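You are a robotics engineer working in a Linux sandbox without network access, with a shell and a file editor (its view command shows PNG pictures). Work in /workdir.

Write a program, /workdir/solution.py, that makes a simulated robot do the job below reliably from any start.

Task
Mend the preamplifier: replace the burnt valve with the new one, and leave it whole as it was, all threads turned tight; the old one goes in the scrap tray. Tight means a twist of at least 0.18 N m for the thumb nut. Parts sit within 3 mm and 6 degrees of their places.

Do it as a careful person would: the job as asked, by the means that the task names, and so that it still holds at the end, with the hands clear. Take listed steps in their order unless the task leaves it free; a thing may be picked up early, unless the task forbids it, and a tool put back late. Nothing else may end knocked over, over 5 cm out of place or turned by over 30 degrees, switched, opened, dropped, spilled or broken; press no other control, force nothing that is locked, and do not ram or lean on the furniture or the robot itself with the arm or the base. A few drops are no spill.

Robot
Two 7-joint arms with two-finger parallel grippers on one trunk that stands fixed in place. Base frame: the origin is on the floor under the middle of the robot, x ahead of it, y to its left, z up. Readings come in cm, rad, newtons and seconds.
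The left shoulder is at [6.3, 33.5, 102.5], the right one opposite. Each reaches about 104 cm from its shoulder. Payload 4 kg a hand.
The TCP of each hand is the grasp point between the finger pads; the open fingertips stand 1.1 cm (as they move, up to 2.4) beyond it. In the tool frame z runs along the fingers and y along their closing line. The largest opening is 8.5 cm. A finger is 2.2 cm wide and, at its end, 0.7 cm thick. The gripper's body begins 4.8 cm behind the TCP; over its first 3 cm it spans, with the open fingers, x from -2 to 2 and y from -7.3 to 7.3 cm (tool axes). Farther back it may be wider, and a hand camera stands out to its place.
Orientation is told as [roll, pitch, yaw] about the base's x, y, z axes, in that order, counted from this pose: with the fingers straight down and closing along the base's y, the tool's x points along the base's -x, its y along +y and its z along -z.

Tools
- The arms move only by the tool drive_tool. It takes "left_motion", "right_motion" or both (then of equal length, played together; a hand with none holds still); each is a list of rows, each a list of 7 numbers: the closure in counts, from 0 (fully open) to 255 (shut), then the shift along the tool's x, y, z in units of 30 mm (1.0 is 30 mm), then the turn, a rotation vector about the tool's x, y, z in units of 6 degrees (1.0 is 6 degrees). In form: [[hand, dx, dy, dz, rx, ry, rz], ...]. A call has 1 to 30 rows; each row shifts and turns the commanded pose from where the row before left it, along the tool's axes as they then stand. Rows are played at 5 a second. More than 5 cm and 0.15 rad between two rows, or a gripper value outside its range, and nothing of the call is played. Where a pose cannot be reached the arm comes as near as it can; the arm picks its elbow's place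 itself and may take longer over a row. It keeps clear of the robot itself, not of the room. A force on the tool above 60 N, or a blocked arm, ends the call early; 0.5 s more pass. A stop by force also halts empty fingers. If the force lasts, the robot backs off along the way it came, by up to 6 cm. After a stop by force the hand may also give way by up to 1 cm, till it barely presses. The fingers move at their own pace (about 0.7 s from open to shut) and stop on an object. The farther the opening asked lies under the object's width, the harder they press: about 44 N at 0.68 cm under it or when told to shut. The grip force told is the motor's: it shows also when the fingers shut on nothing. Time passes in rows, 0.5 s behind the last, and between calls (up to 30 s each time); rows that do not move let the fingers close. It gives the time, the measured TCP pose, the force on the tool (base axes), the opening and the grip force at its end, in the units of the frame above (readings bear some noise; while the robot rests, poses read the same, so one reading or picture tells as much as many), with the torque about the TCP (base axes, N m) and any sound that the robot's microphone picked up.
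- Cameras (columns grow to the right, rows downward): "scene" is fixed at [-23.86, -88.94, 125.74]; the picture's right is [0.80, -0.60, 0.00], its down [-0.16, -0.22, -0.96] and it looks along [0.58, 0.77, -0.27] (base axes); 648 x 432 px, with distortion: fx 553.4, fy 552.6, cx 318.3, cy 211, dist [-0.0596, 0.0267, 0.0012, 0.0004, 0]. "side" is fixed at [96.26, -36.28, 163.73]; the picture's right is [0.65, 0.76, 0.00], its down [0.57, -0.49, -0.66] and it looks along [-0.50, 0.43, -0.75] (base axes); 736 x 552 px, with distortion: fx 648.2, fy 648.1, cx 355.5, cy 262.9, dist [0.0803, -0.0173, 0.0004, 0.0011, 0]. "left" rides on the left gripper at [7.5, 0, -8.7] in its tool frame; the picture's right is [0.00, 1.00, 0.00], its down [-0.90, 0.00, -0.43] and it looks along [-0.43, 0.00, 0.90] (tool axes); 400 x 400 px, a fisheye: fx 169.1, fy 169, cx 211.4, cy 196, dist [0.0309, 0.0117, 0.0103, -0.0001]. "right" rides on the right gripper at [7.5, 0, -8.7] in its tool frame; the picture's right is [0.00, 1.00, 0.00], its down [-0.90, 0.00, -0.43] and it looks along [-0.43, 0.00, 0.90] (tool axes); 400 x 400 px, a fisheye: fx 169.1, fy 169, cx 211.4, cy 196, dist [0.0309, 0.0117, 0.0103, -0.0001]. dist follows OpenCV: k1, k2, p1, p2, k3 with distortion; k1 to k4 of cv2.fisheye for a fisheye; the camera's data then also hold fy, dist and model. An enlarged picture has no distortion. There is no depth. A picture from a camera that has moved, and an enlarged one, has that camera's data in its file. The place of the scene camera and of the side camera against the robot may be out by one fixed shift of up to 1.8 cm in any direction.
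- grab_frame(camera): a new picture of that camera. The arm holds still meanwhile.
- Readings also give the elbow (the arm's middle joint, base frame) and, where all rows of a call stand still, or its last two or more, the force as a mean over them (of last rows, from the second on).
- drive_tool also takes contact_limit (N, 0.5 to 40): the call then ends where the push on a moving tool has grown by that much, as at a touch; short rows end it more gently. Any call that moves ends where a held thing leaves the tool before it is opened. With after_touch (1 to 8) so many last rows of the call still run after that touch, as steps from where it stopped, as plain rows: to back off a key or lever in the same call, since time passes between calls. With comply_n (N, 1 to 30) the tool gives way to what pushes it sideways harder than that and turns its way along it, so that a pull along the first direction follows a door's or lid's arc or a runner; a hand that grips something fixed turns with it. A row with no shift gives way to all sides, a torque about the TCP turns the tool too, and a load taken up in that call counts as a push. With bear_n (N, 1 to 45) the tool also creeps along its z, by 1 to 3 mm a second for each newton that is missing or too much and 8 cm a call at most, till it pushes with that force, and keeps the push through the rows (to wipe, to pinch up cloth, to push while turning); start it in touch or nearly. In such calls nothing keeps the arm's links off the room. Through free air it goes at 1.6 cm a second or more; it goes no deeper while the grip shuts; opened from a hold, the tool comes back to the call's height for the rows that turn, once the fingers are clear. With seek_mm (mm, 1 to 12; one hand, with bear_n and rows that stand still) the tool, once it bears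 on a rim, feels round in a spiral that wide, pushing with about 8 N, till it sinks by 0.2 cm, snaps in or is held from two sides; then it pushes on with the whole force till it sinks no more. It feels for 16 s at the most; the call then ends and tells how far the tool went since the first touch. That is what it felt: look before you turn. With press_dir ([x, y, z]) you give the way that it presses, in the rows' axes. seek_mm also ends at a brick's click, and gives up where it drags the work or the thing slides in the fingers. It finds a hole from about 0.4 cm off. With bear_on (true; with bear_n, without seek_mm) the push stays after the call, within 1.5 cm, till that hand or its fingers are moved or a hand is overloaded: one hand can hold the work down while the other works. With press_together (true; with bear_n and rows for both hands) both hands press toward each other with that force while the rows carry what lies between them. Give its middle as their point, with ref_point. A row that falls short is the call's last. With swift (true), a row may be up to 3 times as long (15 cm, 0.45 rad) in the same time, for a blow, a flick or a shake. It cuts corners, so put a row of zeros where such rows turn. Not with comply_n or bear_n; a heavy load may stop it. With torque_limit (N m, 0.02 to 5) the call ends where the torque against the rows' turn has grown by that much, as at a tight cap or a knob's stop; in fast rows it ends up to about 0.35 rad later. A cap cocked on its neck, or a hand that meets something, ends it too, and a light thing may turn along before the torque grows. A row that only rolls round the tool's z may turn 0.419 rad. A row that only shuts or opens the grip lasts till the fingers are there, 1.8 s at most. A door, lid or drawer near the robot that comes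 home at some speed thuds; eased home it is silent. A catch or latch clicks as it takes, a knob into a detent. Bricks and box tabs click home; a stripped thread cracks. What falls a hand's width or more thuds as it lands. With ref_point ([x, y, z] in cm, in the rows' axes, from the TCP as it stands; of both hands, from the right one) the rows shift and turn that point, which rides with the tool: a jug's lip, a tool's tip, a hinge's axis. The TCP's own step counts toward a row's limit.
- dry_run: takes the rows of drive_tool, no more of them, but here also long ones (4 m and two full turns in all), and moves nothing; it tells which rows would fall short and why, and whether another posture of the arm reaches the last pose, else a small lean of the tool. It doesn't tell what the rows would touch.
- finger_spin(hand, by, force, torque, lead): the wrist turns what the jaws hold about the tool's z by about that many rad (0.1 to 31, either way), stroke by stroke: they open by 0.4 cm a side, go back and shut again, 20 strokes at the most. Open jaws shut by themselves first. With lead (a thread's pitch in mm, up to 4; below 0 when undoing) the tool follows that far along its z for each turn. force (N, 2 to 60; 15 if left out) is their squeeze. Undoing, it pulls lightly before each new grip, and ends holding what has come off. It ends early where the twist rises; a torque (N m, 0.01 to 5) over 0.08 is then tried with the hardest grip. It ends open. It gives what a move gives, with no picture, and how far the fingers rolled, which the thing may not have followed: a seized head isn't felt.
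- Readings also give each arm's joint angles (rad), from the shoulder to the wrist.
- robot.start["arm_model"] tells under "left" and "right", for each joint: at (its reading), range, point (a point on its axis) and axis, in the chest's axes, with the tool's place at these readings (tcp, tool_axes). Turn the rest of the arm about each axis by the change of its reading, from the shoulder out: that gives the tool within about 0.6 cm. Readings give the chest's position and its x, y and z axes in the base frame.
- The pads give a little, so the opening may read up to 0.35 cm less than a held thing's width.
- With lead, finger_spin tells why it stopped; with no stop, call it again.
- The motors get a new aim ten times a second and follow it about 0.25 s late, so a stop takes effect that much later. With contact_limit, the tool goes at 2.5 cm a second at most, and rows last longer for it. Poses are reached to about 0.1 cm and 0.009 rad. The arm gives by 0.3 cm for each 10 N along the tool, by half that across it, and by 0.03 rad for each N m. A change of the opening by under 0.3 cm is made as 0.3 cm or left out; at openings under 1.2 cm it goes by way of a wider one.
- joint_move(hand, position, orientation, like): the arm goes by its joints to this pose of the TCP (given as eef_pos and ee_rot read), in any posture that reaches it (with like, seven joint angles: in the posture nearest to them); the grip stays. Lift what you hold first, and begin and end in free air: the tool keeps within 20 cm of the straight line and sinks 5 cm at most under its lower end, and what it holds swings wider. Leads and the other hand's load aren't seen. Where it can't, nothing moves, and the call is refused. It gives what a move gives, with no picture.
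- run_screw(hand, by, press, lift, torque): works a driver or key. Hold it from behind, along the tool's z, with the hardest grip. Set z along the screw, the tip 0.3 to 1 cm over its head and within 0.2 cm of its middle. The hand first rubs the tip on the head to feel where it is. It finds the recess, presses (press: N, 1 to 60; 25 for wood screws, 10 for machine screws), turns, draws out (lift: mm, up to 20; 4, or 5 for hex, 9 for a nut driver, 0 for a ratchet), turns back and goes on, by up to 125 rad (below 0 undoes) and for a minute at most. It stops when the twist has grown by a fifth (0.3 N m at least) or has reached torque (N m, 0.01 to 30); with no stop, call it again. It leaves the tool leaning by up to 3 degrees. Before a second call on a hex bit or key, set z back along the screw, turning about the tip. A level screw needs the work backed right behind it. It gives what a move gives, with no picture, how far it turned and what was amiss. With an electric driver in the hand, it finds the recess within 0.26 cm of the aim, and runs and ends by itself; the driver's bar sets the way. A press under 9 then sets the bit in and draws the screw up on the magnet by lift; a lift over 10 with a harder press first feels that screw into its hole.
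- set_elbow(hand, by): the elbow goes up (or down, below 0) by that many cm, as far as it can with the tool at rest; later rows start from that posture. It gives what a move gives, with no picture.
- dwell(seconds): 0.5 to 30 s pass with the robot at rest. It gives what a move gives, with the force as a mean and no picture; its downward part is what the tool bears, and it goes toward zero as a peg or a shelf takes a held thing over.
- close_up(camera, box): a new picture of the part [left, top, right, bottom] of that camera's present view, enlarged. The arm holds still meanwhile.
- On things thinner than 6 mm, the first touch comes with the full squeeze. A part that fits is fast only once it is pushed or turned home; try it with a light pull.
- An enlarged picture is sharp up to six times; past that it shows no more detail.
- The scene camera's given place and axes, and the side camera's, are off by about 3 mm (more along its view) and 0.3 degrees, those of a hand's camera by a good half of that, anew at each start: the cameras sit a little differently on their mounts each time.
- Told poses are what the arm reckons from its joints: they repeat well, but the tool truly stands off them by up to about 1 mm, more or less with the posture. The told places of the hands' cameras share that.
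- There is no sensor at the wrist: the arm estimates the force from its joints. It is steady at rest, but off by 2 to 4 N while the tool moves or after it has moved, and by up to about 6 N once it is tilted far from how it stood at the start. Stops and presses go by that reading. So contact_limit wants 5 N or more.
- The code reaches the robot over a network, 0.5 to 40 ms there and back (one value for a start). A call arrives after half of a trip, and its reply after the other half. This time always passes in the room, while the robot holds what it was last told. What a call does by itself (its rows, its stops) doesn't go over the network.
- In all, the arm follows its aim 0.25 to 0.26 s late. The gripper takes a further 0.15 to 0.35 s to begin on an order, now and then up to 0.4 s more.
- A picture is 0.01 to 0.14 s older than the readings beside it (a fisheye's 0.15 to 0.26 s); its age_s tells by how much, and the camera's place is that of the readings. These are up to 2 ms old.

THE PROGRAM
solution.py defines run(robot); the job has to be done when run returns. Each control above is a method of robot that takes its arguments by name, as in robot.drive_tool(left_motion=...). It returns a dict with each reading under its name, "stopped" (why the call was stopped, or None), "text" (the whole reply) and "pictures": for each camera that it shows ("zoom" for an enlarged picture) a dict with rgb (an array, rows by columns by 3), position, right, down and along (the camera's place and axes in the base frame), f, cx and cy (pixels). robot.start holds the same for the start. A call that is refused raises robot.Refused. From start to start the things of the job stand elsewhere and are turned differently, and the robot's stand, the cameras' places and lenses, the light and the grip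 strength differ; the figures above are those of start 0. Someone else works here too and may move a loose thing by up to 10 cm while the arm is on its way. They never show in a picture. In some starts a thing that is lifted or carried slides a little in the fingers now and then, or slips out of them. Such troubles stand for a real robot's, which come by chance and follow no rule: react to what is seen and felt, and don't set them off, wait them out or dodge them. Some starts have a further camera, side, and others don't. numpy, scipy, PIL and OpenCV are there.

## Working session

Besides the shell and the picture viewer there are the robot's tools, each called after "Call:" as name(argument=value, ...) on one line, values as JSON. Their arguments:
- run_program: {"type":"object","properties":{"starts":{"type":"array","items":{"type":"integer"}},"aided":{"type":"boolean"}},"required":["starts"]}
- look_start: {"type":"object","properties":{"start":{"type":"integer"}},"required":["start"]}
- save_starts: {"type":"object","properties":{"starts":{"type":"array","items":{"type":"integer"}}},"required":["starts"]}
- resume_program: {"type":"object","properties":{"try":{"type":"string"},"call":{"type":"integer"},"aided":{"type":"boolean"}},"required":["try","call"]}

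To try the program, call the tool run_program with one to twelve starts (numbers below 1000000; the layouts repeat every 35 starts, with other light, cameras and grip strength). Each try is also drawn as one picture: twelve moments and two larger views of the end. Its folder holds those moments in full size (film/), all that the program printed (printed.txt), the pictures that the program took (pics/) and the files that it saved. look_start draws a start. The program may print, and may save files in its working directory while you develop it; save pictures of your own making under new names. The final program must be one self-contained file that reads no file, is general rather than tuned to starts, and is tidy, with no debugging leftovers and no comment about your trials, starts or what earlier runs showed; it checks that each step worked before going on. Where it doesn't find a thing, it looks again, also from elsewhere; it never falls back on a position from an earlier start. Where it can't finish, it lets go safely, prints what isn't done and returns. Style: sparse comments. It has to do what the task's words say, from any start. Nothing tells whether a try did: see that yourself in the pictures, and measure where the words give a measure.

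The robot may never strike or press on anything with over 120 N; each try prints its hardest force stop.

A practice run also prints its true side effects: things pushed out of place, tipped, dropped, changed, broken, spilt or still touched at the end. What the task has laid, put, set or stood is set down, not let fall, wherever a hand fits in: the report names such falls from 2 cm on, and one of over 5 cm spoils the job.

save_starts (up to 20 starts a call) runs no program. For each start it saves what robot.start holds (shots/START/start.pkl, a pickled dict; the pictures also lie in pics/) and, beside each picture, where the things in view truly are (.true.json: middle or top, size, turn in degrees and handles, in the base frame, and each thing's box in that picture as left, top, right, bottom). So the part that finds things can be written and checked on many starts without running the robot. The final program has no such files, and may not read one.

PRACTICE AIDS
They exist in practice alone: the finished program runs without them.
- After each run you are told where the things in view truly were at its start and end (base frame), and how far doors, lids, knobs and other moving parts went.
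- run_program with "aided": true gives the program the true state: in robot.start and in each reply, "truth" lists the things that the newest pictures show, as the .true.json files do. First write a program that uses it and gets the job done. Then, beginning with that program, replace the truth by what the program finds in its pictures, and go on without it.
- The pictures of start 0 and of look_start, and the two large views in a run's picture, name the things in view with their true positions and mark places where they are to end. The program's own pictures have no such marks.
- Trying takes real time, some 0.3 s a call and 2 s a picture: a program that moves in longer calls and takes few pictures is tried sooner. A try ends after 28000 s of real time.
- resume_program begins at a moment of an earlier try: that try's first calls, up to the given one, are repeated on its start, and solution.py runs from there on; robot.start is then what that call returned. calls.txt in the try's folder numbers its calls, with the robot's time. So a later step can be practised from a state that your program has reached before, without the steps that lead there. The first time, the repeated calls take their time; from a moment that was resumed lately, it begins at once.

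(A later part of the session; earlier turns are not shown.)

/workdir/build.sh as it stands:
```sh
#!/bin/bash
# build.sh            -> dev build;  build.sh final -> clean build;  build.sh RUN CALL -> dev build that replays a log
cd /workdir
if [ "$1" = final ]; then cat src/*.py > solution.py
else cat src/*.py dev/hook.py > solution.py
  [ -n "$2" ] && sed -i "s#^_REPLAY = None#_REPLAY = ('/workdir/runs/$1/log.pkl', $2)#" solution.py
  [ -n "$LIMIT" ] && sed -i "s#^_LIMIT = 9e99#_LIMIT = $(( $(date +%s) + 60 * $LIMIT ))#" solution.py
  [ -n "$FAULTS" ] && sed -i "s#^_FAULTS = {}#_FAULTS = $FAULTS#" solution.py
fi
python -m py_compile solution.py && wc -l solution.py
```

Call:
run_program(starts=[841,843,846,849,852,858], aided=true)

```text
start 841: the program ran to its end; ended at 1842 s after 818 calls; force stops 0; side effects: none; picture: runs/055_start841/film.png
truly, at the start (base frame, cm): preamplifier chassis middle [61.4, -1.4, 84.1], turned -91.0 degrees; valve cage middle [59.5, -1.4, 85.4], turned -91.0 degrees; valve middle [59.6, 3.1, 85.0], turned -91.0 degrees; valve middle [59.5, -1.4, 85.0], turned -91.0 degrees; valve middle [65.5, -19.0, 80.9], turned -91.0 degrees; thumb nut middle [59.7, 6.8, 90.6], turned -91.0 degrees; thumb nut middle [59.3, -9.6, 90.6], turned -91.0 degrees; burnt valve middle [59.4, -5.9, 85.0], turned -91.0 degrees; scrap tray top [57.2, -28.5, 77.3], turned -91.0 degrees; scrap tray middle [57.2, -28.5, 78.4], turned -91.0 degrees
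truly, at the end (base frame, cm): preamplifier chassis middle [61.4, -1.4, 84.1], turned -92.0 degrees; valve cage middle [59.4, -1.4, 85.4], turned -92.0 degrees; valve middle [59.6, 3.1, 85.0], turned -92.0 degrees; valve middle [59.5, -1.4, 85.0], turned -92.0 degrees; valve middle [59.4, -5.9, 85.0], turned -92.0 degrees; thumb nut middle [59.7, 6.8, 90.6], turned -141.0 degrees; thumb nut middle [59.3, -9.6, 90.6], turned 55.0 degrees; burnt valve middle [57.2, -28.9, 78.8], turned 111.0 degrees; scrap tray top [57.2, -28.5, 77.3], turned -91.0 degrees; preamplifier leaflet middle [62.9, 59.0, 89.3], turned -94.0 degrees; scrap tray middle [57.2, -28.5, 78.4], turned -91.0 degrees; disc writer verify button middle [78.0, -35.3, 80.2], slid to -0.0 (shut 0.0, open 0.2)
truly, parts that move: disc writer verify button slides from 0 (shut) to 2 (open) mm: -0 at the start, -0 to -0 on the way, -0 at the end; cassette deck dub button slides from 0 (shut) to 2 (open) mm: -0 at the start, -0 to -0 on the way, -0 at the end; cassette deck stop button slides from 0 (shut) to 2 (open) mm: -0 at the start, -0 to -0 on the way, -0 at the end; cassette deck input knob turns from 0 (shut) to 270 (open) degrees: 162 at the start, 162 to 162 on the way, 162 at the end; cassette deck forward button slides from 0 (shut) to 2 (open) mm: -0 at the start, -0 to -0 on the way, -0 at the end; cassette deck play button slides from 0 (shut) to 2 (open) mm: -0 at the start, -0 to -0 on the way, -0 at the end; cassette deck rewind button slides from 0 (shut) to 2 (open) mm: -0 at the start, -0 to -0 on the way, -0 at the end; cassette deck power switch turns from 0 (shut) to 50 (open) degrees: 0 at the start, 0 to 0 on the way, 0 at the end
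Trouble INJECTED left nut at [-19.6   1.2  18.6]
Trouble: the left nut left the fingers.
calls 818 real 2179 began 02:34:50

start 843: the program ran to its end; ended at 1788 s after 862 calls; force stops 0; side effects: none; picture: runs/055_start843/film.png
truly, at the start (base frame, cm): preamplifier chassis middle [57.0, -46.5, 84.1], turned -135.0 degrees; valve cage middle [55.6, -45.2, 85.4], turned -135.0 degrees; valve middle [58.8, -42.0, 85.0], turned -135.0 degrees; valve middle [55.6, -45.2, 85.0], turned -135.0 degrees; valve middle [47.9, -62.1, 80.9], turned -135.0 degrees; thumb nut middle [61.4, -39.3, 90.6], turned -135.0 degrees; thumb nut middle [49.9, -51.0, 90.6], turned -135.0 degrees; burnt valve middle [52.5, -48.4, 85.0], turned -135.0 degrees; scrap tray top [35.4, -63.4, 77.3], turned -135.0 degrees
truly, at the end (base frame, cm): preamplifier chassis middle [57.0, -46.5, 84.1], turned -135.0 degrees; valve cage middle [55.6, -45.2, 85.4], turned -135.0 degrees; valve middle [58.8, -42.0, 85.0], turned -135.0 degrees; valve middle [55.6, -45.2, 85.0], turned -135.0 degrees; valve middle [52.5, -48.4, 85.0], turned -135.0 degrees; thumb nut middle [61.4, -39.3, 90.6], turned -60.0 degrees; thumb nut middle [49.9, -51.0, 90.6], turned -123.0 degrees; burnt valve middle [35.4, -63.4, 78.8], turned 75.0 degrees; scrap tray top [35.4, -63.4, 77.3], turned -135.0 degrees; preamplifier service board middle [57.0, -46.5, 77.1], turned -135.0 degrees; cassette deck stop button middle [67.9, -58.7, 82.6], slid to -0.0 (shut 0.0, open 0.2); cassette deck forward button middle [70.7, -55.8, 82.6], slid to -0.0 (shut 0.0, open 0.2); cassette deck dub button middle [65.1, -61.5, 82.6], slid to -0.0 (shut 0.0, open 0.2); cassette deck play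 button middle [73.5, -53.0, 82.6], slid to -0.0 (shut 0.0, open 0.2); cassette deck rewind button middle [76.4, -50.2, 82.6], slid to -0.0 (shut 0.0, open 0.2); cassette deck input knob middle [61.2, -67.5, 83.1], turned to 162.0 degrees (shut 0.0, open 270.0)
truly, parts that move: cassette deck stop button slides from 0 (shut) to 2 (open) mm: -0 at the start, -0 to -0 on the way, -0 at the end; cassette deck forward button slides from 0 (shut) to 2 (open) mm: -0 at the start, -0 to -0 on the way, -0 at the end; cassette deck dub button slides from 0 (shut) to 2 (open) mm: -0 at the start, -0 to -0 on the way, -0 at the end; cassette deck play button slides from 0 (shut) to 2 (open) mm: -0 at the start, -0 to -0 on the way, -0 at the end; cassette deck rewind button slides from 0 (shut) to 2 (open) mm: -0 at the start, -0 to -0 on the way, -0 at the end; cassette deck input knob turns from 0 (shut) to 270 (open) degrees: 162 at the start, 162 to 162 on the way, 162 at the end; cassette deck power switch turns from 0 (shut) to 50 (open) degrees: 0 at the start, 0 to 0 on the way, 0 at the end; cable tester test button slides from 0 (shut) to 2 (open) mm: -0 at the start, -0 to -0 on the way, -0 at the end
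Trouble INJECTED clamp bar at [-7.5  1.8 18.6]
Trouble: the clamp bar left the fingers.
Trouble: the fingers missed the clamp bar.
Trouble: the fingers missed the clamp bar.
Trouble: the fingers missed the clamp bar.
Trouble INJECTED right nut at [17.  -4.6  5.1]
Trouble: the right nut left the fingers.
calls 861 real 2161 began 02:34:52

start 846: the program ran to its end; ended at 1746 s after 807 calls; force stops 0; side effects: none; picture: runs/055_start846/film.png
truly, at the start (base frame, cm): preamplifier chassis middle [67.4, 9.1, 84.1], turned -92.0 degrees; valve cage middle [65.5, 9.2, 85.4], turned -92.0 degrees; valve middle [65.6, 13.7, 85.0], turned -92.0 degrees; valve middle [65.5, 9.2, 85.0], turned -92.0 degrees; valve middle [71.4, -8.5, 80.9], turned -92.0 degrees; thumb nut middle [65.7, 17.4, 90.6], turned -92.0 degrees; thumb nut middle [65.3, 1.0, 90.6], turned -92.0 degrees; burnt valve middle [65.4, 4.7, 85.0], turned -92.0 degrees; scrap tray top [63.2, -18.0, 77.3], turned -92.0 degrees; scrap tray middle [63.2, -18.0, 78.4], turned -92.0 degrees; preamplifier service board middle [67.4, 9.1, 77.1], turned -92.0 degrees
truly, at the end (base frame, cm): preamplifier chassis middle [67.4, 9.1, 84.1], turned -92.0 degrees; valve cage middle [65.6, 9.1, 85.4], turned -92.0 degrees; valve middle [65.6, 13.7, 85.0], turned -92.0 degrees; valve middle [65.5, 9.2, 85.0], turned -92.0 degrees; valve middle [65.4, 4.7, 85.0], turned -92.0 degrees; thumb nut middle [65.7, 17.4, 90.6], turned -132.0 degrees; thumb nut middle [65.3, 1.0, 90.6], turned 102.0 degrees; burnt valve middle [65.0, -17.4, 78.8], turned 14.0 degrees; scrap tray top [63.2, -18.0, 77.3], turned -92.0 degrees
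truly, parts that move: cassette deck play button slides from 0 (shut) to 2 (open) mm: -0 at the start, -0 to -0 on the way, -0 at the end; cassette deck forward button slides from 0 (shut) to 2 (open) mm: -0 at the start, -0 to -0 on the way, -0 at the end; cassette deck rewind button slides from 0 (shut) to 2 (open) mm: -0 at the start, -0 to -0 on the way, -0 at the end; cassette deck stop button slides from 0 (shut) to 2 (open) mm: -0 at the start, -0 to -0 on the way, -0 at the end; cassette deck dub button slides from 0 (shut) to 2 (open) mm: -0 at the start, -0 to -0 on the way, -0 at the end; cassette deck power switch turns from 0 (shut) to 50 (open) degrees: 0 at the start, 0 to 0 on the way, 0 at the end; cassette deck input knob turns from 0 (shut) to 270 (open) degrees: 162 at the start, 162 to 162 on the way, 162 at the end; disc writer write button slides from 0 (shut) to 2 (open) mm: -0 at the start, -0 to -0 on the way, -0 at the end
Trouble: the right nut left the fingers.
calls 808 real 1999 began 02:35:33

start 849: the program ran to its end; ended at 2064 s after 975 calls; force stops 0; side effects: none; picture: runs/055_start849/film.png
truly, at the start (base frame, cm): preamplifier chassis middle [61.0, 3.4, 84.1], turned -88.0 degrees; valve cage middle [59.1, 3.3, 85.4], turned -88.0 degrees; valve middle [58.9, 7.8, 85.0], turned -88.0 degrees; valve middle [59.1, 3.3, 85.0], turned -88.0 degrees; valve middle [66.2, -14.0, 80.9], turned -88.0 degrees; thumb nut middle [58.8, 11.5, 90.6], turned -88.0 degrees; thumb nut middle [59.4, -4.9, 90.6], turned -88.0 degrees; burnt valve middle [59.3, -1.2, 85.0], turned -88.0 degrees; scrap tray top [58.5, -24.0, 77.3], turned -88.0 degrees; scrap tray middle [58.5, -24.0, 78.4], turned -88.0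 degrees
truly, at the end (base frame, cm): preamplifier chassis middle [61.0, 3.4, 84.1], turned -88.0 degrees; valve cage middle [59.1, 3.3, 85.4], turned -88.0 degrees; valve middle [58.9, 7.8, 85.0], turned -88.0 degrees; valve middle [59.1, 3.3, 85.0], turned -88.0 degrees; valve middle [59.3, -1.2, 85.0], turned -88.0 degrees; thumb nut middle [58.8, 11.5, 90.6], turned -157.0 degrees; thumb nut middle [59.4, -4.9, 90.6], turned -120.0 degrees; burnt valve middle [58.3, -23.2, 78.8], turned 86.0 degrees; scrap tray top [58.5, -24.0, 77.3], turned -88.0 degrees; preamplifier leaflet middle [61.9, 63.0, 89.3], turned -89.0 degrees; scrap tray middle [58.5, -24.0, 78.4], turned -88.0 degrees
truly, parts that move: cassette deck forward button slides from 0 (shut) to 2 (open) mm: -0 at the start, -0 to -0 on the way, -0 at the end; cassette deck play button slides from 0 (shut) to 2 (open) mm: -0 at the start, -0 to -0 on the way, -0 at the end; cassette deck stop button slides from 0 (shut) to 2 (open) mm: -0 at the start, -0 to -0 on the way, -0 at the end; cassette deck rewind button slides from 0 (shut) to 2 (open) mm: -0 at the start, -0 to -0 on the way, -0 at the end; cassette deck dub button slides from 0 (shut) to 2 (open) mm: -0 at the start, -0 to -0 on the way, -0 at the end; cassette deck input knob turns from 0 (shut) to 270 (open) degrees: 162 at the start, 162 to 162 on the way, 162 at the end; cassette deck power switch turns from 0 (shut) to 50 (open) degrees: 0 at the start, 0 to 0 on the way, 0 at the end; cable tester test button slides from 0 (shut) to 2 (open) mm: -0 at the start, -0 to -0 on the way, -0 at the end
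Trouble INJECTED clamp bar at [-7.4  7.1 18.4]
Trouble: the clamp bar left the fingers.
Trouble INJECTED left nut at [-19.5   1.3   4.6]
Trouble: the left nut left the fingers.
Trouble INJECTED right nut at [16.8 -4.8 18.5]
Trouble: the right nut left the fingers.
calls 973 real 2412 began 02:34:50

start 852: the program ran to its end; ended at 1831 s after 888 calls; force stops 0; side effects: none; picture: runs/055_start852/film.png
truly, at the start (base frame, cm): preamplifier chassis middle [63.3, -5.3, 84.1], turned -91.0 degrees; valve cage middle [61.4, -5.2, 85.4], turned -91.0 degrees; valve middle [61.4, -0.7, 85.0], turned -91.0 degrees; valve middle [61.4, -5.2, 85.0], turned -91.0 degrees; valve middle [67.5, -22.8, 80.9], turned -91.0 degrees; thumb nut middle [61.5, 3.0, 90.6], turned -91.0 degrees; thumb nut middle [61.3, -13.4, 90.6], turned -91.0 degrees; burnt valve middle [61.3, -9.7, 85.0], turned -91.0 degrees; scrap tray top [59.4, -32.4, 77.3], turned -91.0 degrees
truly, at the end (base frame, cm): preamplifier chassis middle [63.3, -5.2, 84.1], turned -91.0 degrees; clamp bar middle [61.4, -5.3, 89.0], turned -91.0 degrees; valve cage middle [61.4, -5.2, 85.4], turned -91.0 degrees; valve middle [61.5, -0.7, 85.0], turned -91.0 degrees; valve middle [61.4, -5.2, 85.0], turned -91.0 degrees; valve middle [61.3, -9.7, 85.0], turned -91.0 degrees; thumb nut middle [61.5, 3.0, 90.6], turned -106.0 degrees; thumb nut middle [61.3, -13.4, 90.6], turned -138.0 degrees; burnt valve middle [59.6, -33.5, 78.8], turned 17.0 degrees; scrap tray top [59.8, -32.6, 77.3], turned -93.0 degrees; preamplifier leaflet middle [61.6, 54.4, 89.3], turned -92.0 degrees; scrap tray middle [59.8, -32.6, 78.4], turned -93.0 degrees
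truly, parts that move: cassette deck dub button slides from 0 (shut) to 2 (open) mm: -0 at the start, -0 to -0 on the way, -0 at the end; cassette deck input knob turns from 0 (shut) to 270 (open) degrees: 162 at the start, 162 to 162 on the way, 162 at the end; cassette deck stop button slides from 0 (shut) to 2 (open) mm: -0 at the start, -0 to -0 on the way, -0 at the end; cassette deck forward button slides from 0 (shut) to 2 (open) mm: -0 at the start, -0 to -0 on the way, -0 at the end; cassette deck play button slides from 0 (shut) to 2 (open) mm: -0 at the start, -0 to -0 on the way, -0 at the end; disc writer write button slides from 0 (shut) to 2 (open) mm: -0 at the start, -0 to -0 on the way, -0 at the end; cassette deck rewind button slides from 0 (shut) to 2 (open) mm: -0 at the start, -0 to -0 on the way, -0 at the end; cassette deck power switch turns from 0 (shut) to 50 (open) degrees: 0 at the start, 0 to 0 on the way, 0 at the end
Trouble: the right nut left the fingers.
Trouble INJECTED clamp bar at [-23.9   5.7   4.5]
Trouble: the clamp bar left the fingers.
calls 888 real 2208 began 02:34:52

start 858: the program ran to its end; ended at 1830 s after 860 calls; force stops 0; side effects: none; picture: runs/055_start858/film.png
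truly, at the start (base frame, cm): preamplifier chassis middle [70.2, 15.1, 84.1], turned -91.0 degrees; valve cage middle [68.3, 15.1, 85.4], turned -91.0 degrees; valve middle [68.3, 19.6, 85.0], turned -91.0 degrees; valve middle [68.3, 15.1, 85.0], turned -91.0 degrees; valve middle [74.4, -2.5, 80.9], turned -91.0 degrees; thumb nut middle [68.4, 23.3, 90.6], turned -91.0 degrees; thumb nut middle [68.1, 6.9, 90.6], turned -91.0 degrees; burnt valve middle [68.2, 10.6, 85.0], turned -91.0 degrees; scrap tray top [66.3, -12.1, 77.3], turned -91.0 degrees; scrap tray middle [66.3, -12.1, 78.4], turned -91.0 degrees
truly, at the end (base frame, cm): preamplifier chassis middle [70.2, 15.1, 84.1], turned -91.0 degrees; valve cage middle [68.3, 15.2, 85.4], turned -91.0 degrees; valve middle [68.3, 19.6, 85.0], turned -91.0 degrees; valve middle [68.3, 15.1, 85.0], turned -91.0 degrees; valve middle [68.2, 10.6, 85.0], turned -151.0 degrees; thumb nut middle [68.4, 23.3, 90.6], turned -170.0 degrees; thumb nut middle [68.1, 6.9, 90.6], turned 148.0 degrees; burnt valve middle [66.3, -12.0, 78.8], turned 141.0 degrees; scrap tray top [66.3, -12.1, 77.3], turned -91.0 degrees
truly, parts that move: cassette deck forward button slides from 0 (shut) to 2 (open) mm: -0 at the start, -0 to -0 on the way, -0 at the end; cassette deck stop button slides from 0 (shut) to 2 (open) mm: -0 at the start, -0 to -0 on the way, -0 at the end; cassette deck play button slides from 0 (shut) to 2 (open) mm: -0 at the start, -0 to -0 on the way, -0 at the end; cassette deck dub button slides from 0 (shut) to 2 (open) mm: -0 at the start, -0 to -0 on the way, -0 at the end; cassette deck rewind button slides from 0 (shut) to 2 (open) mm: -0 at the start, -0 to -0 on the way, -0 at the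 end; cassette deck input knob turns from 0 (shut) to 270 (open) degrees: 162 at the start, 162 to 162 on the way, 162 at the end; disc writer write button slides from 0 (shut) to 2 (open) mm: -0 at the start, -0 to -0 on the way, -0 at the end; cassette deck power switch turns from 0 (shut) to 50 (open) degrees: 0 at the start, 0 to 0 on the way, 0 at the end
Trouble INJECTED left nut at [-16.9   0.9  18.5]
Trouble: the left nut left the fingers.
Trouble INJECTED right nut at [10.4 -0.1 18.9]
Trouble: the right nut left the fingers.
calls 859 real 2066 began 02:35:33
```

```bash
cd /workdir && grep -n "Trouble\|BAR #\|LOC.*bar" runs/055_start843/log.txt | cut -c1-170; for s in 846 852; do echo == $s; n=$(grep -n "nut left the" runs/055_start$s/log.txt | head -1 | cut -d: -f1); grep -n "^Done" runs/055_start$s/log.txt | awk -F: -v n=$n '$1<n' | tail -1; sed -n $((n-7)),$((n))p runs/055_start$s/log.txt | cut -c1-110; done; echo; for n in $(grep -n "missed the clamp" runs/055_start843/log.txt | cut -d: -f1); do sed -n $((n-8)),$((n))p runs/055_start843/log.txt | sed 's/ q\[.*\]//' | cut -c1-120; done
```

```text
199:  LOC #212 clamp bar True [55.46, -45.22, 89.49] y-134.58 t0.0,0.0 by [-0.01, -0.01, 0.0] clamp bar err[-0.14, -0.02, 0.09]
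210:Trouble INJECTED clamp bar at [-7.5  1.8 18.6]
212:Trouble: the clamp bar left the fingers.
232:  BAR #244 [-4.99, 2.75, 10.74] y38.95 t-23.7,32.8 pitch -2 ([-5.0, 2.8, 10.5], 47)
242:  LOC #255 clamp bar True [61.16, -43.59, 88.02] y-95.42 t40.0,-6.0 by [-0.05, 0.03, 0.0] clamp bar err[0.16, 0.01, -1.38]
250:Trouble: the fingers missed the clamp bar.
263:  LOC #277 clamp bar True [61.06, -43.58, 88.02] y-97.90 t39.7,-7.7 by [-0.1, 0.01, 0.0] clamp bar err[0.16, 0.02, -1.48]
270:Trouble: the fingers missed the clamp bar.
282:  LOC #297 clamp bar True [61.15, -43.74, 88.02] y-96.71 t39.9,-6.9 by [0.09, -0.17, -0.0] clamp bar err[0.15, -0.14, -1.48]
291:Trouble: the fingers missed the clamp bar.
303:  LOC #319 clamp bar True [61.17, -43.66, 87.54] y-96.11 t40.0,-6.5 by [0.03, 0.08, -0.48] clamp bar err[0.07, -0.16, -1.86]
441:  LOC #463 clamp bar True [76.51, -32.2, 77.79] y-135.55 t-0.0,-0.0 by [-0.03, 0.01, 0.0] clamp bar err[-0.19, -0.1, 0.09]
484:  LOC #508 clamp bar True [55.51, -45.23, 89.49] y-134.36 t-0.0,-0.0 by [0.04, 0.02, -0.0] clamp bar err[-0.09, -0.03, 0.09]
668:Trouble INJECTED right nut at [17.  -4.6  5.1]
670:Trouble: the right nut left the fingers.
== 846
122:Done: take off the left nut.
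   #191 r drive n1  p[65.22, 1.05, 95.34] w2.41 F[1.8, -1.0, -1.6] q[0.5, 1.1, -0.3, 0.4, 0.3, 1.7, 2.7]
   #192 r drive n1  p[65.28, 1.05, 95.63] w2.41 F[1.7, -0.6, -1.4] q[0.5, 1.1, -0.3, 0.3, 0.3, 1.7, 2.7]
   #193 r drive n30  p[60.53, -7.65, 95.48] w2.41 F[1.4, -0.6, -1.8] q[0.6, 0.8, 0.4, 1.0, -0.3, 1.4, -1.2]
   #194 r drive n1  p[60.6, -7.51, 95.53] w2.41 F[1.7, -0.5, -1.9] q[0.6, 0.8, 0.4, 1.0, -0.3, 1.4, -1.2]
  fit #196 sight_load [60.59, -7.31, 94.49] y88.26 t1.1,-1.4 share [0.82, 0.78, 0.69] moved [-0.13, -0.12, 0.1
  fit #196 sight_load [60.68, -7.44, 94.69] y88.26 t-0.1,0.2 share [0.79, 0.78, 0.56] moved [0.0, -0.12, -0.04
   #197 r drive n30 {'contact_limit': 8.0} p[60.48, -7.56, 82.86] w0.00 F[1.4, -0.6, -0.7] q[0.6, 0.9, 0.4, 1.
Trouble: the right nut left the fingers.
== 852
115:Done: take off the left nut.
   #182 r drive n1  p[61.4, -13.41, 92.68] w4.39 F[1.9, -0.7, 1.9] q[0.4, 0.8, 0.2, 1.1, -0.1, 1.3, -0.8]
   #183 r drive n1  p[61.41, -13.39, 92.55] w4.39 F[0.6, -1.3, 0.2] q[0.4, 0.8, 0.2, 1.1, -0.1, 1.3, -0.8]
   #184 r finge n0 {'by': -31} p[61.25, -13.51, 93.2] w2.39 F[0.7, -0.1, -0.3] q[0.0, 0.9, -0.8, 1.1, 0.6, 1.4
   #185 r drive n1  p[61.25, -13.51, 93.19] w2.39 F[0.6, 0.0, -0.3] q[0.0, 0.9, -0.8, 1.1, 0.6, 1.4, 2.8]
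   #186 r drive n13 {'contact_limit': 8.0} p[61.24, -13.54, 94.39] w2.39 F[0.2, -1.2, -0.4] q[0.0, 0.8, -0.8, 
   #187 r drive n1  p[61.22, -13.47, 95.37] w2.39 F[0.2, -1.8, -1.4] q[0.0, 0.8, -0.8, 1.1, 0.6, 1.4, 2.8]
   #188 r drive n30  p[60.35, -15.22, 95.32] w0.00 F[0.3, 0.0, 0.3] q[0.0, 0.8, -0.6, 1.1, 0.4, 1.3, 2.0] stop
Trouble: the right nut left the fingers.

  LOC #255 clamp bar True [61.16, -43.59, 88.02] y-95.42 t40.0,-6.0 by [-0.05, 0.03, 0.0] clamp bar err[0.16, 0.01, -1.3
   #256 r drive n1  p[62.33, -37.32, 92.28] w5.19 F[1.7, 0.5, 1.7]
   #257 r drive n4 {'contact_limit': 8.0} p[62.42, -37.22, 90.56] w5.25 F[1.5, -0.4, 2.5]
   #258 r drive n1  p[62.39, -37.23, 90.4] w5.19 F[1.4, -1.1, 2.1]
   #259 r drive n6 {'contact_limit': 6.0} p[62.37, -37.29, 89.26] w5.19 F[0.7, -1.1, 1.5]
   #260 r drive n1  p[62.38, -37.27, 89.85] w5.19 F[0.5, 0.0, 0.5]
   #261 r drive n1  p[62.38, -37.22, 89.74] w5.19 F[2.0, 0.1, -0.2]
   #262 r drive n1  p[62.36, -37.2, 89.91] w2.81 F[-2.8, 0.7, 3.1]
Trouble: the fingers missed the clamp bar.
  fit #277 sight:locate [61.02, -43.56, 87.9] y-97.90 t0.0,-0.0 share [0.83, 0.83] moved [-0.09, -0.03, -0.12] y-0.36 t0
  LOC #277 clamp bar True [61.06, -43.58, 88.02] y-97.90 t39.7,-7.7 by [-0.1, 0.01, 0.0] clamp bar err[0.16, 0.02, -1.48
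   #278 r drive n1  p[60.21, -52.13, 91.62] w5.25 F[-0.2, -0.8, 1.5]
   #279 r drive n4 {'contact_limit': 8.0} p[60.21, -52.05, 89.67] w5.25 F[0.0, -0.5, 2.0]
   #280 r drive n1  p[60.21, -52.07, 89.82] w5.25 F[0.3, -0.6, 1.3]
   #281 r drive n7 {'contact_limit': 6.0} p[60.23, -52.12, 88.52] w5.25 F[0.8, -0.6, 0.4]
   #282 r drive n1  p[60.25, -52.08, 89.09] w5.25 F[0.5, -0.1, 0.8]
   #283 r drive n1  p[60.29, -52.09, 89.29] w2.75 F[-0.6, -0.7, 5.0]
Trouble: the fingers missed the clamp bar.
   #298 r drive n1  p[60.43, -52.25, 91.46] w5.25 F[0.0, -0.1, 1.0]
   #299 r drive n4 {'contact_limit': 8.0} p[60.52, -52.32, 89.66] w5.25 F[0.3, -0.4, 1.3]
   #300 r drive n1  p[60.45, -52.27, 89.68] w5.25 F[1.1, 0.4, 0.6]
   #301 r drive n7 {'contact_limit': 6.0} p[60.45, -52.3, 88.49] w5.25 F[2.0, 0.7, 2.1]
   #302 r drive n1  p[60.46, -52.28, 88.88] w5.25 F[1.5, 0.5, 0.3]
   #303 r drive n1  p[60.45, -52.3, 88.98] w5.25 F[1.7, 0.7, 1.2]
   #304 r drive n1  p[60.49, -52.23, 89.04] w3.07 F[1.0, 0.0, 2.2] stopped=stopped in row 1 (right hand): the held thing
   #305 r drive n1  p[60.42, -52.26, 89.45] w2.29 F[-6.2, 0.0, 8.1]
Trouble: the fingers missed the clamp bar.
```

```bash
cd /workdir && ./build.sh final && md5sum solution.py final_v9.py runs/054_start829/solution.py
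```

```text
1547 solution.py
a9b1821a395db4a9dd04d991c49ff3ce  solution.py
a9b1821a395db4a9dd04d991c49ff3ce  final_v9.py
a9b1821a395db4a9dd04d991c49ff3ce  runs/054_start829/solution.py
```

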